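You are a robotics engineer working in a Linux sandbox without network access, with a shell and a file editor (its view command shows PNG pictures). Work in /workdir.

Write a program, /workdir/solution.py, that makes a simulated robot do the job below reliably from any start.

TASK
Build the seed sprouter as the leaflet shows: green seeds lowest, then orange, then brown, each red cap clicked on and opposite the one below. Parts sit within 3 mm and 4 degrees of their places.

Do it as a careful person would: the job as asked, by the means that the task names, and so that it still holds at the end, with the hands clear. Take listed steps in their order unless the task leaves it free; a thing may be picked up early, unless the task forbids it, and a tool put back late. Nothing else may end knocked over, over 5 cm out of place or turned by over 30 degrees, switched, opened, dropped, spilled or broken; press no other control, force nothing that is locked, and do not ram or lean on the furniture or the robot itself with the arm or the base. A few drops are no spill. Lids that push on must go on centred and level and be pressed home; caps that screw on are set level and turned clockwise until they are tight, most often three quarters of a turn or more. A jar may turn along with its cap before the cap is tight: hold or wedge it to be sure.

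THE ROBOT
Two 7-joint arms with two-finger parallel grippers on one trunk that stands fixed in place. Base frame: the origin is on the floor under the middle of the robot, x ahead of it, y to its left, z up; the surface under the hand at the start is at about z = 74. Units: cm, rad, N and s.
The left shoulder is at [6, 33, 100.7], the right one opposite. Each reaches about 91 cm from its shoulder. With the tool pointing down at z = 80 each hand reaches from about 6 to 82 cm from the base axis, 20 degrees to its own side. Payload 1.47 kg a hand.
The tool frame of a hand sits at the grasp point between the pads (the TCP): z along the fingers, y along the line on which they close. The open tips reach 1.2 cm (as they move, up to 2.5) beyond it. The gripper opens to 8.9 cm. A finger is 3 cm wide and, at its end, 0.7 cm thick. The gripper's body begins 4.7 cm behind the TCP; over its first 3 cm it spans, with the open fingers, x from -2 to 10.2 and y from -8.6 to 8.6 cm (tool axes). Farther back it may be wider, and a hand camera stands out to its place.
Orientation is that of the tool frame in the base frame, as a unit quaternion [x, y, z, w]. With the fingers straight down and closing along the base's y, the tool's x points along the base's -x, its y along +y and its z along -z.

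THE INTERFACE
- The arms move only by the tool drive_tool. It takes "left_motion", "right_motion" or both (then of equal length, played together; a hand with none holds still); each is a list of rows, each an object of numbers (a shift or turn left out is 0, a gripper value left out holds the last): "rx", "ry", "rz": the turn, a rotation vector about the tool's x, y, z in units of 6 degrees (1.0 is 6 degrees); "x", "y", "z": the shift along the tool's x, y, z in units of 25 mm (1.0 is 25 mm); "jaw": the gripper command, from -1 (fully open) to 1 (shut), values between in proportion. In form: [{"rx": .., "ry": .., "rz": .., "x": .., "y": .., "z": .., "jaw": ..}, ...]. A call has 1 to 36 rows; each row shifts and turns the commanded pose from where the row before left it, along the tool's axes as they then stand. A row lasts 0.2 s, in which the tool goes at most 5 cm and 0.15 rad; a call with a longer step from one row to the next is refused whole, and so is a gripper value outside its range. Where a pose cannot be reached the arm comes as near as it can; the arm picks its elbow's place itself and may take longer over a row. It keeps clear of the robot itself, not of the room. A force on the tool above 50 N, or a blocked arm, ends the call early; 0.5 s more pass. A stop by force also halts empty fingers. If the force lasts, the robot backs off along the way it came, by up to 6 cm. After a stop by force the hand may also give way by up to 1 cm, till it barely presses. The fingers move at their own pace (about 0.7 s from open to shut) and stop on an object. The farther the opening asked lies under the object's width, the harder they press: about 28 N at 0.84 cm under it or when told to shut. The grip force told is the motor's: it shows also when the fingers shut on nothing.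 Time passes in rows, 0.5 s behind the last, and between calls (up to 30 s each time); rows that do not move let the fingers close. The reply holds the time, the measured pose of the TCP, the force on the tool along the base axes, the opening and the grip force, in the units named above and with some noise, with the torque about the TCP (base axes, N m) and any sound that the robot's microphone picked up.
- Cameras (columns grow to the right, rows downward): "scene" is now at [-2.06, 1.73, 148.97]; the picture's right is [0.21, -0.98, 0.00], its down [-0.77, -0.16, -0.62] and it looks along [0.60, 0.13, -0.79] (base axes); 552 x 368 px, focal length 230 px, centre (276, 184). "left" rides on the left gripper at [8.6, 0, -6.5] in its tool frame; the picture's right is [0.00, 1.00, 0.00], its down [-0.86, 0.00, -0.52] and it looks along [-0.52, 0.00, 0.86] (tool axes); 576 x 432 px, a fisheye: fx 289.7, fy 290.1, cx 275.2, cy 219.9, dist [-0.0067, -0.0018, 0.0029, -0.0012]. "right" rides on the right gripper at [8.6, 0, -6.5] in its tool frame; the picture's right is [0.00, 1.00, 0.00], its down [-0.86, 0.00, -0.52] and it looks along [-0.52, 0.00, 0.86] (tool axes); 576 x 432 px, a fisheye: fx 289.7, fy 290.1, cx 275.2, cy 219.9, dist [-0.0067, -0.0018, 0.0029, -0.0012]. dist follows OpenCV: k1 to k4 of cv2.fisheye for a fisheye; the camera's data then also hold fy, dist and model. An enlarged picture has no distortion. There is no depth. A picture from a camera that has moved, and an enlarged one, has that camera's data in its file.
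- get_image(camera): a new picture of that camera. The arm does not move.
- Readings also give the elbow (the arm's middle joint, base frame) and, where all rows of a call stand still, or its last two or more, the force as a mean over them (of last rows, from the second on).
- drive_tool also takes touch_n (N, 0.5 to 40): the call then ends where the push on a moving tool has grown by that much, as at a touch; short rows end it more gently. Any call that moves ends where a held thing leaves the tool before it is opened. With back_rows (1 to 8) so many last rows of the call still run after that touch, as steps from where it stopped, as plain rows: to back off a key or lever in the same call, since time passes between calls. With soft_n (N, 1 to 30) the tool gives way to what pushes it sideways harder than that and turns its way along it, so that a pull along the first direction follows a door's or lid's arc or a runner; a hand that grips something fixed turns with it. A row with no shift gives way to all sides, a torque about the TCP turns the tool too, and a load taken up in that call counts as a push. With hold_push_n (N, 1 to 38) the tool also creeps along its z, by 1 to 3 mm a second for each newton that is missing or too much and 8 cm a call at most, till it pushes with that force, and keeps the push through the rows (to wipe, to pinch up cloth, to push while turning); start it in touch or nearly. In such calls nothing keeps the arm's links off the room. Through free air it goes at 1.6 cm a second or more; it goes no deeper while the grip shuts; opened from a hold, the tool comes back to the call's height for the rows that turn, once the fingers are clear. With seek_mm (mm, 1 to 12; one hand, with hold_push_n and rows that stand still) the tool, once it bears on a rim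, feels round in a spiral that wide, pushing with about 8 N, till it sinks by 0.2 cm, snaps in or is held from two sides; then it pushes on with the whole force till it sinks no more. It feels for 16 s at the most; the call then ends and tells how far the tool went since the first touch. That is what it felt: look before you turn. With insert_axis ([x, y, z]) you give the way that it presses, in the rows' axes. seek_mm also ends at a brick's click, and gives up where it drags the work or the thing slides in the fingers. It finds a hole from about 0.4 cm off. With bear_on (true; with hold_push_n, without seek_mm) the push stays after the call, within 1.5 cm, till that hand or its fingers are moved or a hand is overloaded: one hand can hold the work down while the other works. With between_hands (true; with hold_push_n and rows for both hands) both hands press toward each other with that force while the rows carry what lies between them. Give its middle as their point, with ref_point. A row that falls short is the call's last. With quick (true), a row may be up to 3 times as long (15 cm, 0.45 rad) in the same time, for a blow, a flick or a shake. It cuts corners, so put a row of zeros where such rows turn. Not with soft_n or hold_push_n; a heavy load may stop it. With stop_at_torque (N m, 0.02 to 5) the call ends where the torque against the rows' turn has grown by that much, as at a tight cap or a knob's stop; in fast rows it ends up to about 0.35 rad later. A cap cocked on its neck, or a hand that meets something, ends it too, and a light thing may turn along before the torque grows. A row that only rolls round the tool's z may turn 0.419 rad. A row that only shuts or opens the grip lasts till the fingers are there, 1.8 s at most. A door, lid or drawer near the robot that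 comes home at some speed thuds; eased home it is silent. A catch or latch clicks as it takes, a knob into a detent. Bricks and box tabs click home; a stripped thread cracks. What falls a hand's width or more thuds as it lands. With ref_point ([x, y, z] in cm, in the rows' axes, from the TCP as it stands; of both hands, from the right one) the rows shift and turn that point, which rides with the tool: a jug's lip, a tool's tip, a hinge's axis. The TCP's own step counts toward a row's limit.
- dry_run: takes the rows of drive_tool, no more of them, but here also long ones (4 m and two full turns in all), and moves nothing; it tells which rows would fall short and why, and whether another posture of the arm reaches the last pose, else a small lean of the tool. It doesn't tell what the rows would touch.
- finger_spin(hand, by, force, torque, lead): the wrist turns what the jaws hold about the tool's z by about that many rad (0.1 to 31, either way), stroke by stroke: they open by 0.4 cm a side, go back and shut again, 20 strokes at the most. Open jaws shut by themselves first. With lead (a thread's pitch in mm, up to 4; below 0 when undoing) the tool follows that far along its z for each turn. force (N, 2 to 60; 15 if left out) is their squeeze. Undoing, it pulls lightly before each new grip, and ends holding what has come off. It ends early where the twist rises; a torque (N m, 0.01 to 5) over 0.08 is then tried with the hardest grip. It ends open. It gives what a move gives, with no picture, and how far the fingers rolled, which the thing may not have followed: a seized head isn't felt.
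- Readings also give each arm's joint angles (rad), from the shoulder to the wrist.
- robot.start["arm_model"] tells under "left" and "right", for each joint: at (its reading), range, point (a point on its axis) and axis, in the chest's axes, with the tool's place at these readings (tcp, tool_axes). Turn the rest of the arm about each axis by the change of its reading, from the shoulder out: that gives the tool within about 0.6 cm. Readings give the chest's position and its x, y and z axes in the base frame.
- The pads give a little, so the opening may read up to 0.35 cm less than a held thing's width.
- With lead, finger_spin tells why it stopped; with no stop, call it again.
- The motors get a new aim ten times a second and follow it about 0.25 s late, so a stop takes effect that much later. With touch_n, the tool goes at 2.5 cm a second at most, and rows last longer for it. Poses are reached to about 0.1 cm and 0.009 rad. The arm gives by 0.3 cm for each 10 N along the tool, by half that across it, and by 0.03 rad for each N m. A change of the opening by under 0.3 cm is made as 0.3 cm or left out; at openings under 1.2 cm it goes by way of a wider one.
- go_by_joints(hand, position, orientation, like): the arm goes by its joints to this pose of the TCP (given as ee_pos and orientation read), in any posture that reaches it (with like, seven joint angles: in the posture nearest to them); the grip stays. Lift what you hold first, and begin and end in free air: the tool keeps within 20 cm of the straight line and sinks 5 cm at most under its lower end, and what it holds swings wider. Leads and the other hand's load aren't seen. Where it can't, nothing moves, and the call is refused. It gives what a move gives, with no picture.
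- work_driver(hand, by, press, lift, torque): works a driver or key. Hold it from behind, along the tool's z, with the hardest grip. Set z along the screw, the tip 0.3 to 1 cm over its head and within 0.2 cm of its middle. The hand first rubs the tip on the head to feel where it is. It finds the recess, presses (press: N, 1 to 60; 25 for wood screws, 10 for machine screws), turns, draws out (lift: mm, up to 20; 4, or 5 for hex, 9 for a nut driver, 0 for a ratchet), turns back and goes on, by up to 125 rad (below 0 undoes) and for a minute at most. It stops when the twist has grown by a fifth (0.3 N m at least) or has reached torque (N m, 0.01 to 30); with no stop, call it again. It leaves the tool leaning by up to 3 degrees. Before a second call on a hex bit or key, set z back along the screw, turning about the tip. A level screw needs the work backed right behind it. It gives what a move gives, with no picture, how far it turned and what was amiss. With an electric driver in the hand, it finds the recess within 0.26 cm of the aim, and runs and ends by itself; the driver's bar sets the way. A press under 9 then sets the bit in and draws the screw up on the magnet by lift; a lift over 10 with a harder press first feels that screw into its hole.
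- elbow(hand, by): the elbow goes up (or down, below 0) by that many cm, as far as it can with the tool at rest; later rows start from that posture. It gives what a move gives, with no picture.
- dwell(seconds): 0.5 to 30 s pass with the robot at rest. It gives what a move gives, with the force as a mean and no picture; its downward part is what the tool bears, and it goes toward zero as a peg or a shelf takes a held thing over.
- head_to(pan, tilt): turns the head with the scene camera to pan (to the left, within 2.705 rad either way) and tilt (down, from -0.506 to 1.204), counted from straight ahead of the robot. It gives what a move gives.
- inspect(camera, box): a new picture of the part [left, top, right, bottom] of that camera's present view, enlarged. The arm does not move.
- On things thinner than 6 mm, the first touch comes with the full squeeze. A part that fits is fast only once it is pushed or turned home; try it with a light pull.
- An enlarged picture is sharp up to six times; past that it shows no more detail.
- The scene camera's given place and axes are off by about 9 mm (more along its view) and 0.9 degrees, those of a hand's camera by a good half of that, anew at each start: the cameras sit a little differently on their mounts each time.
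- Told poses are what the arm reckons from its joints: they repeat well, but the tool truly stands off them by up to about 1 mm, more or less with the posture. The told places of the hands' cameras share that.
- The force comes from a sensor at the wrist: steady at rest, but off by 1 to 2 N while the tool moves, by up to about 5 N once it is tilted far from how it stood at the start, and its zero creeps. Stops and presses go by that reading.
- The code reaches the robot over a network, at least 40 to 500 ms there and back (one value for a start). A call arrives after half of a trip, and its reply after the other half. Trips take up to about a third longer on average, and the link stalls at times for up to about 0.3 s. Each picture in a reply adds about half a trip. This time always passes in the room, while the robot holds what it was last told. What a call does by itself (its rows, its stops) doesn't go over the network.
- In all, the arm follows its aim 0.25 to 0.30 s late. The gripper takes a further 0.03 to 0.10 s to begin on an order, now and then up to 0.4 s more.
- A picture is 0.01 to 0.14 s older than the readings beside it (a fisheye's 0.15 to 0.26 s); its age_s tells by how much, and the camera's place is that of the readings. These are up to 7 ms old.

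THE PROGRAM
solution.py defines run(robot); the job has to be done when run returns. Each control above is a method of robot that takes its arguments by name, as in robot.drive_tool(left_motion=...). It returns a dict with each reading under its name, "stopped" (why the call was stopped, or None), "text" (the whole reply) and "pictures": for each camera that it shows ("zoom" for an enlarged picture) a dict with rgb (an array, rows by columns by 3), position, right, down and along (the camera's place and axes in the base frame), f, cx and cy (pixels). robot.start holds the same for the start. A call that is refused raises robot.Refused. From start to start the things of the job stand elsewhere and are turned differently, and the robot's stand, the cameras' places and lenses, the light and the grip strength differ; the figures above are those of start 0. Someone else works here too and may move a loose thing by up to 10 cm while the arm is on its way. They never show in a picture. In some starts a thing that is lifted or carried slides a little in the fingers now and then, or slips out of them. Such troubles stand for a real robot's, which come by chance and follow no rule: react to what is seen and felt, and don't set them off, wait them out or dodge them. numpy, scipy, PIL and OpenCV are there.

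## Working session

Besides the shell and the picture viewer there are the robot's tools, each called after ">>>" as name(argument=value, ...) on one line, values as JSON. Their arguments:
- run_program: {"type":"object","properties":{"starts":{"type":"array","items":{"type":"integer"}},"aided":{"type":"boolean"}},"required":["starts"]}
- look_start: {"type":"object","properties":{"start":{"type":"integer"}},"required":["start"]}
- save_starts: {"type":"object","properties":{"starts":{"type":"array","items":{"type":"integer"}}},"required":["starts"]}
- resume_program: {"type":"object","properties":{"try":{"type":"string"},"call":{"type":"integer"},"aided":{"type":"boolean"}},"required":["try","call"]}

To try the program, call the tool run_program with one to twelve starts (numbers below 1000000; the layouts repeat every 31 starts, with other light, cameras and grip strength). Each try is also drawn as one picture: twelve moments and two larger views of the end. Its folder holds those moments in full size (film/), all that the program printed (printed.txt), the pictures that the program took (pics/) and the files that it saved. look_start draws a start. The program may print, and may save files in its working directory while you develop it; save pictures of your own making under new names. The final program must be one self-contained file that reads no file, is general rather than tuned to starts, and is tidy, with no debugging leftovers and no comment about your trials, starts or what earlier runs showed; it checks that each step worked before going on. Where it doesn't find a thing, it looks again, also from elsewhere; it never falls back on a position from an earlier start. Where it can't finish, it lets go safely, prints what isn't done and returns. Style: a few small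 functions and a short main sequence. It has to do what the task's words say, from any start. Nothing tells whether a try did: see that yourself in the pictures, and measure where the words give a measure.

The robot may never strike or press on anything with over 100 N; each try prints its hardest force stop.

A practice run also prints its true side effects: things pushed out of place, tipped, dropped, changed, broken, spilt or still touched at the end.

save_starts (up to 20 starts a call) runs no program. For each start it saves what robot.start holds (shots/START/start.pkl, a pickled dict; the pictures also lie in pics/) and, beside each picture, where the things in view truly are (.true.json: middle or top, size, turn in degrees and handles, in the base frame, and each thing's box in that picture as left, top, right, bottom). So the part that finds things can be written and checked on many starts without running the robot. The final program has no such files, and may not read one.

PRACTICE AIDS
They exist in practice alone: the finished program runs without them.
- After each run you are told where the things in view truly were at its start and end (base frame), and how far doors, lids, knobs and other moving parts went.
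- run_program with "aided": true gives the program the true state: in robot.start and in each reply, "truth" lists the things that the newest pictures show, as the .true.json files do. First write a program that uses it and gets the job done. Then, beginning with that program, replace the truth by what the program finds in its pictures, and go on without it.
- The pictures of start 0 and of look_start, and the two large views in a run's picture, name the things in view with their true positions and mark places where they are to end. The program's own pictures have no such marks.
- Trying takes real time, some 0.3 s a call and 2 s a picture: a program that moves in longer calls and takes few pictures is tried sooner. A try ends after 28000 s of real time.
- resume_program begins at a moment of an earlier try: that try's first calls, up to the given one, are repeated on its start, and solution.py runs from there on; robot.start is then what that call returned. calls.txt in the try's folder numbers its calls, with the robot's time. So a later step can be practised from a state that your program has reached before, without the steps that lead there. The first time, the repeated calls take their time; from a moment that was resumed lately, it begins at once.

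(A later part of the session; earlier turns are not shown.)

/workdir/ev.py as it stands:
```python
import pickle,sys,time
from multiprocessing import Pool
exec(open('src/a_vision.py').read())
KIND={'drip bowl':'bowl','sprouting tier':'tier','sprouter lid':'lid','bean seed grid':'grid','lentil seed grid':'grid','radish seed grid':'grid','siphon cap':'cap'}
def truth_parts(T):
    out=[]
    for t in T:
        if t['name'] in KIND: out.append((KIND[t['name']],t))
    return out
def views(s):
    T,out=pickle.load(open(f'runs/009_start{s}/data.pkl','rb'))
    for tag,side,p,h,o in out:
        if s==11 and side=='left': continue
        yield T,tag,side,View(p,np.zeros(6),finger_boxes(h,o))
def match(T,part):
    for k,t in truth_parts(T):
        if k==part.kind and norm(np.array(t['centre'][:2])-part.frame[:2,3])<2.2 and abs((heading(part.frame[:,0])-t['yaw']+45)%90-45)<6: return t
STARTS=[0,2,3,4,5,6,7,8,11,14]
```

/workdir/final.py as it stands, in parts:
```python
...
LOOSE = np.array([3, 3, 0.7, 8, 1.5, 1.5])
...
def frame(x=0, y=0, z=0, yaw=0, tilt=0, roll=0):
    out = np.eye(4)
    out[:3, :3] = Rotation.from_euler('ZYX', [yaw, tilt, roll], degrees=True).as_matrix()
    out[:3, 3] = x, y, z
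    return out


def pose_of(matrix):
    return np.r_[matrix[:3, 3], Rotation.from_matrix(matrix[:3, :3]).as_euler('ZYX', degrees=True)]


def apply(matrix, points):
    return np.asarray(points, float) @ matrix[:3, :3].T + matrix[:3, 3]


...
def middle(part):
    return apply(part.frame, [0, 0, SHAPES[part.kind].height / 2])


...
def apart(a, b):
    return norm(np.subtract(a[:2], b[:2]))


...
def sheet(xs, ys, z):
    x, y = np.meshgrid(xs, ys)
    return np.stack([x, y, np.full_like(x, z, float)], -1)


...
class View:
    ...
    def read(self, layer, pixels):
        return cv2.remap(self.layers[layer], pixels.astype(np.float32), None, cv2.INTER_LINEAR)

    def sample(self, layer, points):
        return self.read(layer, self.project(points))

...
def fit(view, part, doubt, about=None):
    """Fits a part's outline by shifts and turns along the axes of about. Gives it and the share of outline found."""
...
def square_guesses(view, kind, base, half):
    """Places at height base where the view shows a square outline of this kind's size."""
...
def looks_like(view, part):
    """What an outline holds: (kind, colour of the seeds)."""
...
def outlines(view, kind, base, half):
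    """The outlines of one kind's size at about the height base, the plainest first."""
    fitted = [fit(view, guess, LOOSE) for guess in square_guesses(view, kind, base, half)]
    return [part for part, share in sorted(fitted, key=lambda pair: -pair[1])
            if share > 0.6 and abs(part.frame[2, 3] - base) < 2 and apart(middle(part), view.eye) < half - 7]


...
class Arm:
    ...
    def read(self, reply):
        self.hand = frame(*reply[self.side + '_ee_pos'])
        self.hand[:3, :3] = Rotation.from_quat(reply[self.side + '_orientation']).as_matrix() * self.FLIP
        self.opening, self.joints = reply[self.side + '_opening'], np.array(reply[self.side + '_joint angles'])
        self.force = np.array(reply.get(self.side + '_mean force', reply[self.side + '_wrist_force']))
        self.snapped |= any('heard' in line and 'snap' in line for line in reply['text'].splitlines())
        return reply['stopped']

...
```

```bash
cd /workdir && cat src/d_cell.py
```

```text
# ---------------------------------------------------------------- grips

Grip = namedtuple('Grip', 'frame opening cost')   # frame: the hand's, in the part's frame
Plan = namedtuple('Plan', 'arm grip goal')
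IN_TIPPING_HAND = frame(-0.3, 0, 2.1)             # the TCP from the middle of a cap that is to be tipped


def pinch(x, z, yaw, tilt):
    """A hand that leans by tilt about its pads; upright, its TCP would stand at x and z."""
    return frame(x, 0, z - 1.5 + 1.3 * np.sin(np.radians(tilt)), yaw, tilt) @ frame(z=1.5)


def is_upset(part):
    return part.kind == 'cap' and lean(part.frame) > 45


def is_lying(part):
    return is_upset(part) and lean(part.frame) < 135


def footing(part):
    """A level frame under the part; for a lying cap, its x points to the dome."""
    if not is_upset(part):
        return part.frame
    return frame(*middle(part), heading(part.frame[:, 2])) @ frame(z=-0.9 if is_lying(part) else -1.2)


def grips_on(part):
    """Tiers are taken by a wall, grids and the lid by the knob, caps by the barrel."""
    if part.kind == 'tier':
        return [Grip(frame(yaw=wall) @ pinch(5.875, 5.0, yaw, tilt), 2.4, tilt / 12)
                for wall, yaw, tilt in product(range(0, 360, 90), (90, 270), (0, 12, 24))]
    level = inv(part.frame) @ footing(part)
    if is_lying(part):
        return [Grip(level @ frame(yaw=yaw) @ pinch(x, 2.75, 0, tilt), 3.4 if yaw % 180 else 2.8,
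                     tilt / 12 + (yaw % 180) / 90 + abs(x))
                for yaw, x, tilt in product(range(0, 360, 90), (-0.9, 0, 0.9), (0, 12, 24))]
    height, opening = {'grid': (3.3, 3.0), 'lid': (3.6, 4.2), 'cap': (3.2, 2.8)}[part.kind]
    askew = 0 if part.kind == 'cap' else 1.5
    return [Grip(level @ pinch(0, height, yaw, tilt), opening, tilt / 12 + askew * bool(yaw % 90))
            for yaw, tilt in product(range(0, 360, 30), (0, 12, 24))]


def tipping_grip(cap):
    """The grip from which a turn of the wrist stands a lying cap up, or lays down one that is upside down."""
    hand = frame(*middle(cap), heading(-cap.frame[:, 2]) if is_lying(cap) else -75, -15) @ IN_TIPPING_HAND
    return Grip(inv(cap.frame) @ hand, 2.8, 0)


def hooked_in(seat):
    """The way of a tier or the lid into a rim: one corner dips in and nudges the rim's corner, then the rest follows."""
    corner = frame(5.6, 5.6, 0, 45)
    dipped = corner @ frame(tilt=5) @ inv(corner)
    inside, beyond = frame(-0.3, -0.3, 0.25), frame(0.25, 0.25, 0.25)
    return [seat @ pose for pose in (raised(inside, 2) @ dipped, inside @ dipped, beyond @ dipped, beyond, frame(z=0.2))]


def hollow_boxes(tier):
    """A tier's walls and stem, and the stack under it."""
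    walls = [(tier.frame @ frame(yaw=90 * k), np.array([5.72, -6, 0]), np.array([6, 6, 4.6])) for k in range(4)]
    return walls + [block(tier.frame @ frame(STEM), 0.6, 0, STEM_TOP), block(tier.frame, 6.1, -20, 0)]


# ---------------------------------------------------------------- the table and what is on it

class Bench:
    """Both arms, the loose things last seen and the stack, which is known by its top rim."""
    LOOKOUTS = [(56, 46), (56, 16), (57, -12), (40, -22), (38, 8), (38, 38), (70, -28), (72, 0),
                (70, 30), (66, 60), (46, 66), (50, -42)]
    HOVER = 6.5

    def __init__(self, robot):
        self.left, self.right = self.arms = Arm(robot, 'left'), Arm(robot, 'right')
        self.active, self.things, self.kerbs, self.rim = self.right, [], [], None
        self.chance, self.setbacks = np.random.default_rng(0), 0

    def stack(self):
        """The stack as a box, if it has been found."""
        return [block(self.rim.frame, 6.1, TABLE - self.rim.frame[2, 3], 4.6)] if self.rim else []

    def obstacles(self, but):
        """Boxes of all known things but one. The top of the stack is hollow."""
        others = [thing for thing in self.things if apart(middle(thing), middle(but)) > 1.5]
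        boxes = self.kerbs + [box for thing in others for box in boxes_of(thing)]
        return boxes + hollow_boxes(self.rim)

    def room(self, hand, body, boxes):
        """The least gap between body and boxes, and between the wrist and the stack."""
        return min(gap(apply(hand, body), boxes), gap(apply(hand, ring(7.6, 24.7)), self.stack()) - 7.5)

    def make_way(self, arm):
        if arm is not self.active:
            self.park(self.active)
            self.active = arm

    def travel(self, arm, goal):
        """Goes up, across and down to goal, no higher than needed. A steep tilt is taken up only at the ends."""
        body, boxes = arm.body(arm.opening), self.stack() + [block(frame(), 200, 0, BOARD + 4.6)]
        for height in range(82, 116, 2):
            first, last = (raised(hand, max(height - hand[2, 3], 0)) for hand in (arm.hand, goal))
            way = [first, *(hand @ frame(tilt=-lean(hand) * (lean(hand) > 40)) for hand in (first, last)), last]
            across = arm.path(way, 4, 15)[len(arm.path(way[:1], 4, 15)) - 1:]
            if all(self.room(hand, body, boxes) > 1.2 for hand in across):
                break
        arm.move(*way, goal)

    def park(self, arm):
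        self.travel(arm, arm.home)
        arm.relax()

    def look(self, arm, eye, tilt=20, twist=150):
        self.make_way(arm)
        if arm.is_cramped():
            self.park(arm)
        self.travel(arm, arm.lookout(np.array(eye, float), tilt, twist))

    def scan(self, spot, arm=None):
        """Looks down on spot and notes the loose things there. Gives the arm and its view."""
        arm = arm or min(self.arms, key=lambda a: apart(a.shoulder, spot) - 8 * (a is self.active))
        self.look(arm, [*spot[:2], max(104, self.rim.frame[2, 3] + 20 if self.rim else 0)])
        view = arm.view(self.stack())
        found = find_caps(view, TABLE + 0.4)
        for kind in ('tier', 'grid', 'lid') + (() if self.rim else ('bowl',)):
            found += find_squares(view, kind, TABLE if kind == 'bowl' else BOARD)
        self.things = found + [thing for thing in self.things if not self.outdated(thing, view, found)]
        return arm, view

    @staticmethod
    def outdated(thing, view, found):
        if any(thing.kind == new.kind and apart(middle(thing), middle(new)) < SHAPES[new.kind].size for new in found):
            return True
        outline = middle(thing) + ring(0.7 * SHAPES[thing.kind].size, 0)
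        return apart(middle(thing), view.eye) < SIGHT - 5 and view.sees(outline).all()

    def study(self, thing):
        """A thing's exact pose, seen from right above. None if it is not there."""
        for _ in range(3):
            arm, view = self.scan(middle(thing))
            alike = [new for new in self.things if new.kind == thing.kind and apart(middle(new), middle(thing)) < 12]
            if not alike:
                return None
            moved, thing = thing, min(alike, key=lambda new: apart(middle(new), middle(thing)))
            if apart(middle(thing), middle(moved)) < 4:
                part = cap_pose(arm.view_of(thing), thing) if thing.kind == 'cap' else faced(view, thing)
                self.kerbs = kerbs_by(view, part) if part and is_lying(part) else []
                return part

    def search(self, kind, seeds=None):
        """Yields the loose parts of a kind: first where they were last seen, then from all over the table."""
        tried = []
        for spot in [None] + self.LOOKOUTS:
            if spot:
                self.scan(spot)
            hints = [thing for thing in self.things if thing.kind == kind]
            for hint in sorted(hints, key=lambda t: (t.seeds != seeds, apart(middle(t), self.left.shoulder))):
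                if all(apart(middle(hint), place) > 2 for place in tried):
                    tried.append(middle(hint))
                    part = self.study(hint)
                    if part and seeds in (None, part.seeds):
                        yield part
        raise Mishap(f'no {kind} is to be found where it can be taken')

    def calibrate(self, arm, spots):
        """Finds how the arm's camera sits, from views of a grid or the lid from many sides."""
        for spot in spots:
            self.scan(spot, arm)
            flat = [thing for thing in self.things if thing.kind in ('grid', 'lid')]
            part, sightings = min(flat, key=lambda t: apart(middle(t), spot), default=None), []
            for twist, tilt, offset in zip((60, 110, 160, 210, 255, 300), (25, 0, 30, 5, 10, 28), ring(5, 20, 6)[::-1]):
                if part:
                    self.look(arm, middle(part) + offset, tilt, twist)
                    view = arm.view()
                    seen, share = fit(view, fit(view, part, LOOSE)[0], LOOSE)
                    sightings += [(view, seen)] * int(share > 0.8)
            mount = solve_mount(sightings) if len(sightings) > 4 else None
            if mount is not None:
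                arm.mount = mount
                return
        raise Mishap(f'the {arm.side} camera could not be checked against a grid or the lid')

    # ------------------------------------------------------------ carrying

    def plan(self, arm, part, grips, goals, approach, extra=()):
        """The easiest clear way to take part and set it at one of the goals (frame, cost). None if there is none.

        The more setbacks there have been, the likelier it is to be another way than before.
        """
        boxes, options = self.obstacles(but=part), []

        def crowding(hand, grip):
            room = self.room(hand, bodies[grip.opening], [*boxes, *extra])
            return np.inf if room < -0.1 else 3 * max(0.7 - room, 0)
        bodies = {grip.opening: arm.body(grip.opening) for grip in grips}
        for grip in grips:
            grasp = part.frame @ grip.frame
            cost = grip.cost + arm.strain(grasp) + (0.3 + self.setbacks) * self.chance.random()
            cost += crowding(grasp, grip) if np.isfinite(cost) else 0
            for goal, price in goals if np.isfinite(cost) else ():
                turn = abs(arm.twist(grasp) - arm.twist(goal @ grip.frame)) / 400
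                total = cost + price + turn + arm.strain(goal @ grip.frame) + 0.3 * self.chance.random()
                options += [(total, grip, goal)] * bool(np.isfinite(total))
        options = sorted(options, key=lambda option: option[0])[:150]
        options = [(cost + crowding(goal @ grip.frame, grip), grip, goal) for cost, grip, goal in options]
        for cost, grip, goal in sorted(options, key=lambda option: option[0])[:12]:
            self.make_way(arm)
            grasp, release = part.frame @ grip.frame, goal @ grip.frame
            if np.isfinite(cost) and arm.can_follow(raised(grasp, 12), grasp, raised(grasp, 12),
                                                    approach(release), release):
                return Plan(arm, grip, goal)

    def take(self, plan, part):
        """Grips and lifts part. Gives the pose of the hand at the grip."""
        arm, grip = plan.arm, plan.grip
        arm.set_jaws(grip.opening)
        self.travel(arm, raised(part.frame @ grip.frame, self.HOVER))
        seen, share = fit(arm.view_of(part), part, KNOWN)
        if share < 0.45 or apart(middle(seen), middle(part)) > 0.8:
            raise Mishap(f'the {part.kind} is no longer where it was seen')
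        grasp = seen.frame @ grip.frame
        arm.move(raised(grasp, 4))
        short = arm.feel(grasp)
        if short > 1.0:
            raise Mishap(f'the fingers met something on their way to the {part.kind}')
        arm.move(raised(grasp, short + 0.12 if short > 0.08 else 0))
        arm.set_jaws(0)
        if part.kind != 'tier' and arm.opening < 1.0:
            raise Mishap(f'the fingers missed the {part.kind}')
        self.things = [thing for thing in self.things if apart(middle(thing), middle(part)) > 1.5]
        arm.load, grasp = seen._replace(frame=inv(arm.hand) @ seen.frame), arm.hand
        arm.rise(self.HOVER)
        return grasp

    def release(self, plan):
        plan.arm.set_jaws(plan.grip.opening)
        plan.arm.load = None
        plan.arm.rise(self.HOVER)

    def set_down(self, plan, hand):
        """Lowers the load at hand until it bears, on the board or the table, and lets go."""
        arm = plan.arm
        self.travel(arm, raised(hand, self.HOVER))
        arm.move(raised(hand, 2.5))
        arm.feel(raised(hand, -1.5), 0.12, 2.5)
        self.things.append(arm.held())
        self.release(plan)

    def carry(self, plan, part, deliver):
        """Takes part and delivers it. After a mishap, whatever the hand still holds is put back."""
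        arm, origin = plan.arm, None
        try:
            origin = self.take(plan, part)
            deliver(plan)
        except Mishap:
            if arm.load:
                self.set_down(plan, origin)
            else:
                self.release(plan)
            raise

    def restage(self, part):
        """Sets part down where the left hand can take it well; a lying cap is stood up if it can be."""
        view = self.scan((44, 4))[1]
        spots = [(spot, apart(spot, (40, 0)) / 20 + (8 * tone if part.kind in ('grid', 'lid') else 0))
                 for spot, tone in bare_spots(view, 3.5 if part.kind == 'cap' else 8.5)
                 if spot[0] > 30 and apart(spot, self.left.shoulder) < 64 and apart(spot, middle(part)) > 5
                 and gap(spot + [0, 0, 1], self.stack()) > 11]
        spots = sorted(spots, key=lambda spot: spot[1])[:60]
        arms = sorted(self.arms, key=lambda arm: apart(arm.shoulder, middle(part)))
        for tipping, arm in [(True, self.right)] * int(is_upset(part)) + [(False, arm) for arm in arms]:
            if tipping:
                grips = [tipping_grip(part)]
                goals = [(frame(*spot + [0, 0, 1.75], yaw, 61) @ IN_TIPPING_HAND @ inv(grips[0].frame), cost)
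                         for (spot, cost), yaw in product(spots, (-60, -75))]
            else:
                grips, foot = grips_on(part), footing(part)[:3, 3]
                goals = [(frame(*spot + [0, 0, 0.4], yaw) @ frame(*-foot) @ part.frame, cost)
                         for (spot, cost), yaw in product(spots[:20], range(0, 360, 90))]
            if any(np.isfinite(arm.strain(part.frame @ grip.frame)) for grip in grips):
                plan = self.plan(arm, part, grips, goals, lambda hand: raised(hand, 8))
                if plan:
                    self.carry(plan, part, lambda plan: self.set_down(plan, plan.goal @ plan.grip.frame))
                    return True
        return False


# ---------------------------------------------------------------- building

class Builder(Bench):
    ATTEMPTS = 14
    NUDGES = [(0, 0), (0, 0), (0.12, 0), (-0.12, 0), (0, 0.12), (0, -0.12)]

    def prepare(self):
        for arm in self.arms:
            arm.set_jaws(6)
            self.park(arm)
        for arm in reversed(self.arms):
            self.calibrate(arm, sorted(self.LOOKOUTS[:6], key=lambda spot: (spot[0] < 50, -arm.sign * spot[1])))
        self.rim = upright(next(self.search('bowl')))
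        self.things = [thing for thing in self.things if thing.kind != 'bowl']

    def seats(self, kind):
        """The frames, on the present top of the stack, in which a part of this kind is at home."""
        if kind == 'cap':
            return [self.rim.frame @ frame(STEM, 0, FLOOR + 0.1, yaw) for yaw in range(0, 360, 30)]
        if kind == 'grid':
            return [self.rim.frame @ frame(z=FLOOR)]
        yaws = [180] if kind == self.rim.kind == 'tier' else range(0, 360, 90)
        return [self.rim.frame @ frame(z=SHAPES[self.rim.kind].height - FOOT, yaw=yaw) for yaw in yaws]

    def is_home(self, part):
        offsets = [inv(seat) @ part.frame for seat in self.seats(part.kind)]
        if part.kind == 'cap':
            return norm(offsets[0][:2, 3]) < 0.7 and lean(offsets[0]) < 15
        return any(abs(offset[2, 3]) < 0.25 and lean(offset) < 1.8
                   and (part.kind != 'tier' or abs(heading(offset[:, 0])) < 45) for offset in offsets)

    def inspect(self, kind):
        """Looks down on the stack, following it if it was moved. Gives the part of this kind on it, if any."""
        arm, base, centre = self.left, self.seats(kind)[0][2, 3], middle(self.rim)
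        for _ in range(3):
            self.look(arm, centre + [0, 0, 26])
            view = arm.view()
            covers = find_squares(view, kind, base, 19) if kind in ('tier', 'lid') else []
            tops = covers or outlines(view, self.rim.kind, self.rim.frame[2, 3], 19)
            if not tops:
                raise Mishap('the stack is not to be seen')
            centre = np.r_[middle(tops[0])[:2], centre[2]]
            if apart(centre, view.eye) < 3:
                break
        if covers:
            return faced(view, covers[0]) or covers[0]
        self.rim = upright(nearest_turn(tops[0], self.rim))
        if kind == 'grid':
            found = [grid for z in (base, base + 2, base + 4) for grid in find_squares(view, kind, z, 12)]
            return (faced(view, found[0]) or found[0]) if found else None
        caps = [cap for cap in find_caps(view, base, 8) if kind == 'cap' and gap(middle(cap), self.stack()) < -0.3]
        return cap_pose(arm.view_of(caps[0]), caps[0]) if caps else None

    def vantage(self, hand):
        """A pose turned as hand is, from which the camera sees the stack's rim past the load."""
        turn = frame(0, 0, 0, *pose_of(hand)[3:])
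        return frame(*middle(self.rim) + [*3 * turn[:2, 0], 22]) @ turn @ frame(*-CAMERA)

    def measure_in_hand(self, hand):
        """Measures the stack's rim. Gives the load's frame in the hand, in which it may have slid."""
        arm = self.left
        self.travel(arm, self.vantage(hand))
        view, held = arm.view(), arm.held()
        close = arm.view_of(held) if held.kind == 'cap' else view
        slides = np.array([0, 0.5, 1, 1.5] if held.kind == 'tier' else [0])
        fits = [fit(close, held._replace(frame=raised(held.frame, -slide)), HELD, arm.hand @ frame(z=-1.5))
                for slide in slides]
        load, share = fits[np.argmax([share for _, share in fits] - 0.16 * slides)]
        if share < 0.4:
            raise Mishap(f'the {load.kind} is not seen in the fingers')
        view.blinds += boxes_of(load)
        rim, share = fit(view, self.rim, KNOWN)
        if share < 0.55:
            raise Mishap('the stack is no longer where it was seen')
        self.rim = upright(rim)
        return inv(arm.hand) @ load.frame

    def fit_in(self, plan):
        """Lowers the load into its seat, trying again a little to the side if it lands too high."""
        arm, seat = plan.arm, inv(self.rim.frame) @ plan.goal
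        for nudge in self.NUDGES:
            hold = inv(self.measure_in_hand(plan.goal @ plan.grip.frame)) @ frame(*nudge)
            place = self.rim.frame @ seat
            hand = place @ hold
            arm.move(raised(hand, 6.5))
            if arm.load.kind in ('tier', 'lid'):
                above, *way = [pose @ hold for pose in hooked_in(place)]
                arm.move(above)
                arm.creep(way, 0.12, 6)
            else:
                arm.move(raised(hand, 4.8 if arm.load.kind == 'grid' else 2))
            if arm.feel(raised(hand, -0.4), 0.14) < 0.4 + 0.28:
                return self.release(plan)
            arm.rise(self.HOVER)
        raise Mishap(f'the {arm.load.kind} does not go into its place')

    def click_cap(self):
        """Presses on the cap with shut fingers until it snaps on, yielding to any sideways push."""
        arm, top = self.left, FLOOR + SHAPES['cap'].height
        hand = min((self.rim.frame @ frame(STEM, 0, top + TIP, yaw) for yaw in (0, 180)), key=arm.strain)
        self.make_way(arm)
        arm.set_jaws(0)
        self.travel(arm, raised(hand, 4))
        arm.move(raised(hand, 2.2))
        rest = arm.force
        arm.feel(raised(hand, -0.3), 0.14)
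        while not arm.snapped and arm.hand[2, 3] > hand[2, 3] - 1.6:
            push = arm.force - rest
            if arm.drive(arm.rows([frame(*0.03 * push[:2], -0.25) @ arm.hand]) + [{}] * 2):
                break
        arm.rise(10)

    def bring(self, part):
        """Fits part if the left hand can do so as it lies, else sets it down afresh. False if neither can be done."""
        goals = [(seat, 0) for seat in self.seats(part.kind)]
        cap = boxes_of(Part('cap', self.seats('cap')[0])) if part.kind == 'grid' else []
        grips = [] if is_upset(part) else grips_on(part)
        plan = self.plan(self.left, part, grips, goals, self.vantage, cap)
        if plan:
            self.carry(plan, part, self.fit_in)
        return bool(plan) or self.restage(part)

    def install(self, kind, seeds):
        """Works at one step until the stack is seen to have the part in its place."""
        self.left.snapped, self.setbacks, part, trouble = False, 0, None, 'it did not go into its place'
        for _ in range(self.ATTEMPTS):
            try:
                if not part:
                    next(loose for loose in self.search(kind, seeds) if self.bring(loose))
                elif self.is_home(part):
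                    self.click_cap()
                else:
                    self.bring(part)
            except Mishap as mishap:
                trouble, self.setbacks = str(mishap), self.setbacks + 1
            part = self.inspect(kind)
            if part and self.is_home(part) and (kind != 'cap' or self.left.snapped):
                self.rim = upright(part) if kind == 'tier' else self.rim
                return
        raise Mishap(trouble)

    def withdraw(self):
        for arm in self.arms:
            self.park(arm)


def run(robot):
    steps = [step for seeds in ('green', 'orange', 'brown') for step in (('tier', None), ('cap', None), ('grid', seeds))]
    steps.append(('lid', None))
    builder = Builder(robot)
    try:
        builder.prepare()
        while steps:
            builder.install(*steps[0])
            steps.pop(0)
    except Mishap as mishap:
        print(f'Stopped, as {mishap}. Not done:', ', '.join(' '.join(filter(None, step[::-1])) for step in steps))
    builder.withdraw()
```

```bash
cd /workdir && cat dev.py sm.sh; ls; ls runs
```

```text
# ---- development logging (not part of the final program)
import pickle, time, traceback
_run = run
_LOG = open('log.txt', 'w', buffering=1)
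_S = dict(truth=[], n=0, depth=0, t=0)
_KIND = {'drip bowl': 'bowl', 'sprouting tier': 'tier', 'sprouter lid': 'lid', 'bean seed grid': 'grid', 'lentil seed grid': 'grid', 'radish seed grid': 'grid', 'siphon cap': 'cap'}
np.set_printoptions(suppress=True, linewidth=200)
def _f(x):
    if isinstance(x, Part):
        p = pose_of(x.frame); m = middle(x)
        if x.kind == 'cap': p[3:] = heading(x.frame[:, 2]), lean(x.frame), 0
        s = f"{x.kind}{':' + x.seeds if x.seeds else ''}({m[0]:.2f} {m[1]:.2f} {m[2]:.2f} | {p[3]:.1f} {p[4]:.1f} {p[5]:.1f})"
        ts = [t for t in _S['truth'] if _KIND.get(t['name']) == x.kind]
        if ts and m[2] > 50:
            t = min(ts, key=lambda t: norm(m - t['centre']))
            s += f" err{np.round(m - t['centre'], 2)} {(p[3] - t['yaw'] + 45) % 90 - 45:.1f} tt{t['tilt']}"
        return s
    if isinstance(x, Plan): return f"{x.arm.side} grip{_f(x.grip.frame)} goal{_f(x.goal)}"
    if isinstance(x, Arm): return x.side
    if isinstance(x, View): return 'view'
    if isinstance(x, np.ndarray): return str(np.round(pose_of(x), 1) if x.shape == (4, 4) else np.round(x, 2))
    if isinstance(x, (float, np.floating)): return f'{x:.2f}'
    if isinstance(x, tuple): return '(' + ', '.join(map(_f, x)) + ')'
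    if isinstance(x, list): return f'[{len(x)}]'
    if callable(x): return ''
    return str(x)
def _log(*a): print(f"{_S['n']:4d} " + ' ' * _S['depth'] + ' '.join(map(_f, a)), file=_LOG)
def _wrap(cls, name, before=True, extra=None):
    fn = getattr(cls, name)
    def w(self, *a, **k):
        if before: _log('>', name, *a)
        _S['depth'] += 1
        try: r = fn(self, *a, **k)
        except Mishap as e:
            if not hasattr(e, 'logged'): _log('!! MISHAP', name, e); e.logged = 1
            raise
        finally: _S['depth'] -= 1
        if name not in ('take', 'fit_in', 'set_down') and (r is not None or extra or not before): _log('<', name, *(a if before is False else ()), '=', r, *(extra(self, *a) if extra else ()))
        return r
    setattr(cls, name, w)
for _n in ('install', 'click_cap'): _wrap(Builder, _n)
for _n in ('study', 'plan', 'inspect', 'take', 'restage', 'fit_in', 'set_down'): _wrap(Builder, _n, None)
_wrap(Builder, 'calibrate', False, lambda s, arm, *a: (arm.mount,))
_wrap(Builder, 'scan', False, lambda s, *a: (' '.join(f"{t.kind[0]}{(t.seeds or '')[:1]}{middle(t)[0]:.0f},{middle(t)[1]:.0f}" for t in s.things),))
_wrap(Arm, 'feel', False, lambda s, g, *a: ('off', (s.hand - g)[:2, 3], 'F', s.force))
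_creep = Arm.creep
def _c(s, goals, *a):
    r = _creep(s, goals, *a)
    if len(goals) > 1: _log('hook', str(r)[:60], 'off', (s.hand - goals[-1])[:3, 3], 'F', s.force)
    return r
Arm.creep = _c
_kerbs = kerbs_by
def kerbs_by(view, cap):
    r = _kerbs(view, cap)
    if r: _log('kerb', r[0][0], r[0][1])
    return r
def _wrist(start, side, joints):
    m = start['arm_model'][side]; p = np.array(m['point'][5], float)
    for i in range(4, -1, -1):
        p = Rotation.from_rotvec(np.array(m['axis'][i]) * (joints[i] - m['at'][i])).apply(p - m['point'][i]) + m['point'][i]
    return p + start['chest position']
_fit = fit
def fit(view, part, doubt, about=None):
    r = _fit(view, part, doubt, about)
    if doubt is KNOWN or doubt is HELD:
        a = frame(*middle(part)) if about is None else about
        _log('fit', 'HELD' if doubt is HELD else 'KNOWN', r[0], 'share', r[1], 'step', np.round(pose_of(inv(a) @ r[0].frame @ inv(part.frame) @ a), 2))
        pickle.dump((view.picture, view.mount, view.blinds, tuple(part), doubt, about), open(f"fit{_S['n']:04d}_{part.kind}_{'H' if doubt is HELD else 'K'}.pkl", 'wb'))
    return r
class _Robot:
    def __init__(s, r): s.r = r; s.start = r.start; s.Refused = r.Refused
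    def __getattr__(s, name):
        def call(**k):
            _S['n'] += 1
            try: r = getattr(s.r, name)(**k)
            except s.r.Refused as e: _log('REFUSED', name, e); raise
            if r.get('truth') and name in ('get_image', 'inspect'): _S['truth'] = r['truth']
            heard = [l for l in r['text'].splitlines() if 'heard' in l]
            if heard or (r['stopped'] and 'touch_n' not in k): _log('~', name, str(r['stopped']).split('; the commanded')[0], *heard)
            elif r['stopped'] and 'as much as was asked' not in str(r['stopped']): _log('~', name, r['stopped'])
            if name == 'dry_run' and any('fall short' in key for key in r): _log('~ dry', str([v for key, v in r.items() if 'fall short' in key])[:160])
            if name == 'go_by_joints': _log('~ joints', str(r[k['hand'] + '_joint angles']))
            if name == 'drive_tool' and len(list(k.values())[0]) == 3 and abs(list(k.values())[0][0].get('z', 0) - 0.1) < 0.004: _log('~ press', str(r.get('left_mean force')), str(r['left_ee_pos']))
            if name == 'drive_tool':
                side = list(k)[0].split('_')[0]; j = r[side + '_joint angles']; w = _wrist(s.start, side, j)
                if w[2] < 88 or r[side + '_elbow'][2] < 95 or j[5] < 0: _log('low', side, w, str(r[side + '_elbow']), str(j))
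            return r
        return call
def run(robot):
    t = time.process_time()
    try: _run(_Robot(robot))
    except Exception: traceback.print_exc(file=_LOG); print('CRASH')
    print('calls', _S['n'], 'cpu', round(time.process_time() - t))
#!/bin/sh
for d in runs/$1_start*; do echo "== $d"; grep -e MISHAP -e '~ drive' -e REFUSED -e Error -e '> install' $d/log.txt | grep -v -e snap -e 'left the tool' | sed -e 's/!! MISHAP/!!/' -e 's/> install //' -e 's/ None//' -e 's/  */ /g' | cut -c1-110 | tr '\n' ';' | cut -c1-${2:-1500}; echo; done
a.png
b.png
bad
base.py
c.png
dev.py
dump.py
e1.pkl
e1.py
e2.py
e3.pkl
e3.py
e4.py
e5.py
e6.py
e7.py
e8.py
eh.py
ev.py
exp.py
final.py
final_v1.py
fix0.npy
kb.py
keep_solution.py
lay.py
lay.txt
ld.py
m0.png
m1.png
mk.sh
mont.py
pics
runs
shots
sm.sh
solution.py
src
start0
t1.py
t2.py
t3.py
t4.py
vis0.py
vz.py
002_start0
003_start0
004_start0
005_start0
006_start0
007_start0
008_start0
009_start0
009_start11
009_start14
009_start2
009_start3
009_start4
009_start5
009_start6
009_start7
009_start8
010_start0
011_start0
012_start1
012_start2
012_start3
012_start4
013_start2
014_start11
014_start12
014_start15
014_start32
014_start4
014_start5
014_start6
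014_start7
```

```bash
cd /workdir && head -c 2500 lay.txt; cat e4.py; nproc; ls shots
```

```text
start 0 [40.52, 22.4, 104.04] [43.87, -14.75, 102.78] [-0.02, -0.0, 100.71] [0.211, 0.904] [0.0, 1.0, 0.0, 0.001] [-0.001, 1.0, 0.0, 0.0]
    bean seed grid [46.8, 1.7, 76.1] [11.1, 11.1, 2.6] 28.0 0 [74.8, 77.4]
    drip bowl [64.2, 18.5, 76.2] [12.0, 12.0, 4.5] -92.0 0 [74.0, 78.5]
    lentil seed grid [66.2, -0.4, 76.1] [11.1, 11.1, 2.6] 163.0 0 [74.8, 77.4]
    radish seed grid [74.4, -14.8, 76.1] [11.1, 11.1, 2.6] 87.0 0 [74.8, 77.4]
    seed board [61.0, -6.5, 74.4] [30.0, 30.0, 0.8] -90.0 0 [74.0, 74.8]
    siphon cap [41.0, -16.6, 74.9] [1.8, 1.8, 2.4] -98.0 89 [73.6, 76.1]
    siphon cap [48.2, -10.8, 75.7] [1.8, 1.8, 2.4] 66.0 90 [74.8, 76.6]
    siphon cap [60.9, -10.1, 75.7] [1.8, 1.8, 2.4] 48.0 90 [74.8, 76.6]
    sprouter lid [67.5, 38.4, 76.4] [12.0, 12.0, 3.2] -83.0 0 [74.8, 78.0]
    sprouting tier [49.0, 35.1, 77.1] [12.0, 12.0, 4.6] 124.0 0 [74.8, 79.4]
    sprouting tier [50.3, 51.8, 77.1] [12.0, 12.0, 4.6] -83.0 0 [74.8, 79.4]
    sprouting tier [64.4, 52.0, 77.1] [12.0, 12.0, 4.6] 3.0 0 [74.8, 79.4]
    tier board [58.9, 45.1, 74.4] [30.0, 30.0, 0.8] -83.0 0 [74.0, 74.8]
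start 1 [39.68, 23.84, 108.62] [45.32, -9.27, 101.93] [-0.02, 0.01, 100.72] [0.361, 0.946] [-0.001, 1.0, 0.0, 0.001] [-0.001, 1.0, 0.0, -0.001]
    bean seed grid [47.5, 13.1, 76.1] [11.1, 11.1, 2.6] -12.0 0 [74.8, 77.4]
    drip bowl [57.7, 27.7, 76.2] [12.0, 12.0, 4.5] -89.0 0 [74.0, 78.5]
    lentil seed grid [64.3, 13.0, 76.1] [11.1, 11.1, 2.6] 71.0 0 [74.8, 77.4]
    radish seed grid [73.0, -6.3, 76.1] [11.1, 11.1, 2.6] -170.0 0 [74.8, 77.4]
    seed board [61.0, 3.5, 74.4] [30.0, 30.0, 0.8] -90.0 0 [74.0, 74.8]
    siphon cap [40.4, -7.2, 74.9] [1.8, 1.8, 2.4] 173.0 89 [73.6, 76.1]
    siphon cap [46.7, 0.0, 75.7] [1.8, 1.8, 2.4] -18.0 90 [74.8, 76.6]
    siphon cap [59.3, -7.7, 75.7] [1.8, 1.8, 2.4] 62.0 90 [74.8, 76.6]
    sprouter lid [68.1, 43.3, 76.4] [12.0, 12.0, 3.2] -92.0 0 [74.8, 78.0]
    sprouting tier [48.3, 43.8, 77.1] [12.0, 12.0, 4.6] -1.0 0 [74.8, 79.4]
    sprouting tier [53.2, 59.2, 77.1] [12.0, 12.0, 4.6] -92.0 0 [74.8, 79.4]
    sprouting tier [68.5, 58.7, 77.1] [12.0, 12.0, 4.6] -92.0 0 [74.8, 79.4]
start 2 [42.12, 19.15, 106.09] [47.16, -26.2, 98.8] [-0.0, -0.01, 100.71] [0.225, 0.876] [-0.001, 1.0, 0.0, 0.0] [0.0, 1.0, 0.001, -0.001]
    bean seed grid [53.3, 1.2, 76.1] [11.1, 11.1, 2.6] -90.0 0 [74.8, 77.4]
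    drip bowl [63.9, 17.9, 76.2] [12.0, 12.0, 4.5] 89.0 0 [74.0, 78.5]
    lentil seed grid [67.3, -0.7, 76.1] [11.1, 11.1, 2.6] -4.0exec(open('ev.py').read())
COL={'bean':'green','lent':'orange','radi':'brown'}
def work(s):
    log=[];st=dict(n=0,faced=0,unfaced=0,caps=0)
    for T,tag,side,v in views(s):
        if tag=='cap':
            ts=[t for k,t in truth_parts(T) if k=='cap']; t=min(ts,key=lambda t:apart(t['centre'],v.eye))
            g=Part('cap',frame(t['centre'][0]+.4,t['centre'][1]-.3,74.4))
            ways = [frame()] + [frame(yaw=yaw, tilt=90) for yaw in range(0, 360, 60)]
            t0=time.time(); r=[fit(v,g._replace(frame=frame(*middle(g)) @ way @ frame(z=-1.2)),LOOSE*[1,1,1,8,1,1]) for way in ways]
            r.sort(key=lambda x:-x[1]); c=r[0][0]
            oth=max(x[1] for x in r if x[0].frame[:3,2]@c.frame[:3,2]<0.8)
            log.append(f"{s} cap d={np.round(middle(c)-t['centre'],2)} lean {lean(c.frame):.0f}/{t['tilt']} yaw {(heading(c.frame[:,2])-t['yaw']+180)%360-180:.0f} share {r[0][1]:.2f} other {oth:.2f} {time.time()-t0:.1f}s")
            continue
        for kind in ('tier','grid','lid','bowl'):
            got=set()
            for p in find_squares(v,kind,74 if kind=='bowl' else 74.8):
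                t=match(T,p); st['n']+=1
                if not t: log.append(f'{s} {tag} FALSE {kind} {np.round(pose_of(p.frame),1)}'); continue
                got.add(id(t))
                if kind=='grid' and p.seeds!=COL[t['name'][:4]]: log.append(f'{s} {tag} COLOUR {t["name"]} {p.seeds} {apart(middle(p),v.eye):.0f}')
                if kind in('grid','tier'):
                    f=faced(v,p)
                    if f is None:
                        st['unfaced']+=1
                        if apart(middle(p),v.eye)<10: log.append(f'{s} {tag} unfaced {kind} {apart(middle(p),v.eye):.0f}')
                    elif abs((heading(f.frame[:,0])-t['yaw']+180)%360-180)>10: log.append(f'{s} {tag} FACING {kind} {apart(middle(p),v.eye):.0f}')
                    else: st['faced']+=1
            for k,t in truth_parts(T):
                c=np.array(t['centre'])
                if k==kind and id(t) not in got and apart(c,v.eye)<21 and v.sees(c+ring(8,0)).mean()>0.9: log.append(f"{s} {tag} miss {t['name']} {apart(c,v.eye):.0f}")
        cs=find_caps(v,74.4); ts=[np.array(t['centre']) for k,t in truth_parts(T) if k=='cap']
        for c in cs:
            st['caps']+=1
            if min(apart(middle(c),t) for t in ts)>2: log.append(f'{s} {tag} FALSE cap {np.round(middle(c),1)}')
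        for t in ts:
            if apart(t,v.eye)<21 and v.sees(t+ring(1.5,0)).all() and not any(apart(middle(c),t)<2 for c in cs): log.append(f'{s} {tag} miss cap {apart(t,v.eye):.0f}')
    return '\n'.join(log+[str(st)])
if __name__=='__main__':
    t=time.time(); print('\n'.join(Pool(2).map(work,STARTS))); print(time.time()-t)
2
0
1
10
11
12
13
14
15
2
3
4
5
6
7
8
9
```

```bash
cd /workdir && python3 - <<'E'
import re,collections,numpy as np
d=collections.defaultdict(list)
for l in open('lay.txt'):
    m=re.match(r'\s+([a-z ]+) \[([^\]]+)\]',l)
    if m: d[m.group(1)].append([float(x) for x in m.group(2).split(',')])
for k,v in d.items():
    v=np.array(v);print(k,len(v),v.min(0),v.max(0))
E
OMP_NUM_THREADS=1 timeout 560 python3 e4.py | grep -v ' cap d=' | cut -c1-120
```

```text
bean seed grid 16 [46.8 -6.8 76.1] [58.5 14.2 76.1]
drip bowl 16 [54.5  8.4 76.2] [64.3 28.6 76.2]
lentil seed grid 16 [64.3 -8.8 76.1] [73.9 13.  76.1]
radish seed grid 16 [ 65.7 -27.3  76.1] [78.8 -4.6 76.1]
seed board 15 [ 60.3 -16.5  74.4] [66.2  5.1 74.4]
siphon cap 48 [ 40.4 -35.2  74.9] [67.3  8.9 76. ]
sprouter lid 16 [64.2 28.6 76.4] [71.9 46.5 76.4]
sprouting tier 48 [46.6 24.5 77.1] [74.5 64.4 77.1]
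tier board 10 [56.3 35.1 74.4] [62.5 53.5 74.4]
{'n': 27, 'faced': 20, 'unfaced': 1, 'caps': 8}
2 drip bowl miss drip bowl 0
2 radish seed grid FALSE grid [57.1  1.6 75.2 -1.5 -1.6  1.2]
{'n': 22, 'faced': 16, 'unfaced': 0, 'caps': 11}
{'n': 26, 'faced': 17, 'unfaced': 1, 'caps': 15}
{'n': 25, 'faced': 17, 'unfaced': 0, 'caps': 10}
5 D FALSE grid [67.4 12.9 74.8 -0.3  0.1  0.6]
{'n': 28, 'faced': 17, 'unfaced': 2, 'caps': 12}
{'n': 30, 'faced': 19, 'unfaced': 2, 'caps': 15}
{'n': 26, 'faced': 18, 'unfaced': 2, 'caps': 9}
8 bean seed grid FALSE grid [68.5  2.  76.7 90.3 -1.6  4.1]
{'n': 26, 'faced': 18, 'unfaced': 1, 'caps': 10}
{'n': 8, 'faced': 6, 'unfaced': 1, 'caps': 7}
14 radish seed grid FACING grid 19
{'n': 24, 'faced': 15, 'unfaced': 2, 'caps': 9}
185.7567286491394
```

```bash
cd /workdir && cat ev.py; cat > t5.py <<'E'
exec(open('ev.py').read())
for T,tag,side,v in views(2):
    if tag=='drip bowl':
        cv2.imwrite('a.png',v.picture['rgb'][...,::-1])
        for g in square_guesses(v,'bowl',74,30):
            p,sh=fit(v,g,LOOSE); print(np.round(pose_of(g.frame),1),np.round(pose_of(p.frame),2),round(sh,2),looks_like(v,p))
        print([t for k,t in truth_parts(T) if k=='bowl'])
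E
OMP_NUM_THREADS=1 python3 t5.py
```

```text
import pickle,sys,time
from multiprocessing import Pool
exec(open('src/a_vision.py').read())
KIND={'drip bowl':'bowl','sprouting tier':'tier','sprouter lid':'lid','bean seed grid':'grid','lentil seed grid':'grid','radish seed grid':'grid','siphon cap':'cap'}
def truth_parts(T):
    out=[]
    for t in T:
        if t['name'] in KIND: out.append((KIND[t['name']],t))
    return out
def views(s):
    T,out=pickle.load(open(f'runs/009_start{s}/data.pkl','rb'))
    for tag,side,p,h,o in out:
        if s==11 and side=='left': continue
        yield T,tag,side,View(p,np.zeros(6),finger_boxes(h,o))
def match(T,part):
    for k,t in truth_parts(T):
        if k==part.kind and norm(np.array(t['centre'][:2])-part.frame[:2,3])<2.2 and abs((heading(part.frame[:,0])-t['yaw']+45)%90-45)<6: return t
STARTS=[0,2,3,4,5,6,7,8,11,14]
[65.4 16.5 74.   0.   0.   0. ] [65.41 17.08 72.58 -1.37 -1.03  0.31] 0.84 (None, None)
[68.4 16.2 74.   0.   0.   0. ] [68.23 16.31 75.42 -0.81  0.5  -0.29] 0.44 (None, None)
[53.  16.7 74.   0.   0.   0. ] [52.48 15.93 74.02 -1.05  0.66 -0.44] 0.41 (None, None)
[68.2 21.  74.   3.   0.   0. ] [67.42 20.83 76.39  5.69  0.18  0.55] 0.32 (None, None)
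[65.7 35.5 74.   6.   0.   0. ] [65.88 35.97 73.11  5.51  0.08 -1.31] 1.0 ('lid', None)
[84.4 26.5 74.  87.   0.   0. ] [84.39 26.19 74.04 88.18  1.48 -2.23] 0.43 (None, None)
[50.  38.2 74.   6.   0.   0. ] [49.45 38.21 73.76  4.97 -0.53 -0.19] 0.73 ('tier', None)
[{'name': 'drip bowl', 'centre': [63.9, 17.9, 76.2], 'size': [12.0, 12.0, 4.5], 'yaw': 89.0, 'tilt': 0, 'foot_top_z': [74.0, 78.5]}]
```

View /workdir/a.png

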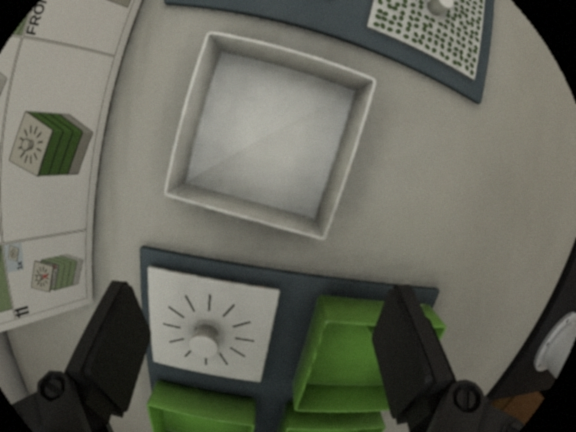

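```bash
cd /workdir && cat > t5.py <<'E'
exec(open('ev.py').read())
np.set_printoptions(suppress=True,linewidth=200)
def work(s):
  out=[]
  for T,tag,side,v in views(s):
    b=[t for k,t in truth_parts(T) if k=='bowl'][0]
    if apart(b['centre'],v.eye)<18 and tag!='cap':
        for p in outlines(v,'bowl',74,30):
            if apart(middle(p),b['centre'])<3:
                axis=np.arange(-5, 5.01, 0.125)
                xs=np.arange(5.3,6.5,0.1)
                across = sheet(xs, axis, 4.38)
                rims = np.array([v.sample('rgb', apply(p.frame @ frame(yaw=90 * k), across)) for k in range(4)])@[.25,.25,.5]+1
                across = sheet([5.45, 5.86, 6.3], axis, 4.38)
                r3 = np.array([v.sample('rgb', apply(p.frame @ frame(yaw=90 * k), across)) for k in range(4)])@[.25,.25,.5]+1
                out.append(f"{s} {tag} d{apart(b['centre'],v.eye):.0f} {looks_like(v,p)} in {np.round([np.median(r[:,1]/r[:,0]) for r in r3],2)} out {np.round([np.median(r[:,1]/r[:,2]) for r in r3],2)}")
                if s==2 and tag=='drip bowl': out.append(str(np.round(np.median(rims,1))))
                break
        else: out.append(f'{s} {tag} none')
  return '\n'.join(out)
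print('\n'.join(Pool(2).map(work,STARTS)))
E
OMP_NUM_THREADS=1 python3 t5.py
```

```text
0 B d10 ('bowl', None) in [1.21 1.22 1.63 1.16] out [1.45 1.48 1.77 1.37]
0 drip bowl d0 ('bowl', None) in [1.18 1.37 1.56 1.24] out [1.73 1.47 1.45 1.48]
2 B d10 ('bowl', None) in [1.18 1.23 1.16 1.61] out [1.25 1.35 1.57 1.63]
2 drip bowl d0 (None, None) in [1.29 0.95 0.94 1.42] out [1.38 1.17 1.41 1.44]
[[127. 131. 132. 134. 146. 165. 168. 149. 129. 122. 123. 123. 124.]
 [123. 121. 120. 119. 117. 116. 111. 103.  94.  93.  97. 101. 106.]
 [138. 137. 137. 135. 134. 133. 126. 110.  94.  86.  89.  94. 100.]
 [107. 111. 116. 125. 144. 162. 155. 131. 115. 111. 111. 112. 114.]]
3 B d13 ('bowl', None) in [1.16 1.31 1.18 1.52] out [1.78 1.61 1.37 1.35]
3 drip bowl d0 ('bowl', None) in [1.28 1.25 1.47 1.45] out [1.53 1.66 1.68 1.37]
3 bean seed grid d16 ('bowl', None) in [1.13 1.19 1.16 1.67] out [2.57 1.46 1.17 1.42]
4 B d9 ('bowl', None) in [1.3  1.21 1.43 1.16] out [1.55 1.57 1.51 1.32]
4 drip bowl d0 ('bowl', None) in [1.19 1.33 1.52 1.29] out [1.71 1.41 1.51 1.44]
4 sprouter lid none
4 lentil seed grid d17 ('bowl', None) in [1.08 1.23 1.17 1.21] out [2.49 1.3  1.3  2.09]
5 B d16 (None, None) in [1.22 1.15 1.2  1.24] out [1.13 1.4  2.56 1.46]
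5 drip bowl d0 ('bowl', None) in [1.39 1.3  1.31 1.52] out [1.44 1.65 1.5  2.59]
5 bean seed grid d16 (None, None) in [1.29 1.14 1.59 1.22] out [1.31 2.51 1.96 1.3 ]
6 B d10 ('bowl', None) in [1.34 1.17 1.41 1.32] out [1.35 2.95 1.75 1.43]
6 drip bowl d0 ('bowl', None) in [1.36 1.2  1.3  1.56] out [1.41 1.96 1.48 1.58]
6 bean seed grid d15 ('bowl', None) in [0.97 1.1  1.4  1.28] out [1.03 5.44 1.95 1.23]
7 B d10 ('bowl', None) in [1.23 1.22 1.58 1.24] out [1.72 1.78 1.73 1.35]
7 drip bowl d0 ('bowl', None) in [1.21 1.34 1.61 1.33] out [1.98 1.46 1.43 1.46]
7 sprouter lid none
7 lentil seed grid d18 (None, None) in [1.   1.24 1.21 1.  ] out [2.24 1.31 1.22 1.  ]
8 B d5 ('bowl', None) in [1.32 1.19 1.4  1.76] out [1.34 2.66 1.7  1.69]
8 drip bowl d0 ('bowl', None) in [1.37 1.2  1.28 1.53] out [1.4  3.03 1.49 1.56]

14 B d7 ('bowl', None) in [1.46 1.35 1.41 1.35] out [1.79 2.23 1.54 1.33]
14 drip bowl d0 ('bowl', None) in [1.25 1.3  1.56 1.46] out [1.62 1.49 1.58 1.43]
14 bean seed grid d17 (None, None) in [1.13 1.39 1.15 1.34] out [1.38 1.55 1.32 1.12]
14 D d16 ('bowl', None) in [1.19 1.29 1.17 1.62] out [1.34 1.43 1.36 1.44]
```

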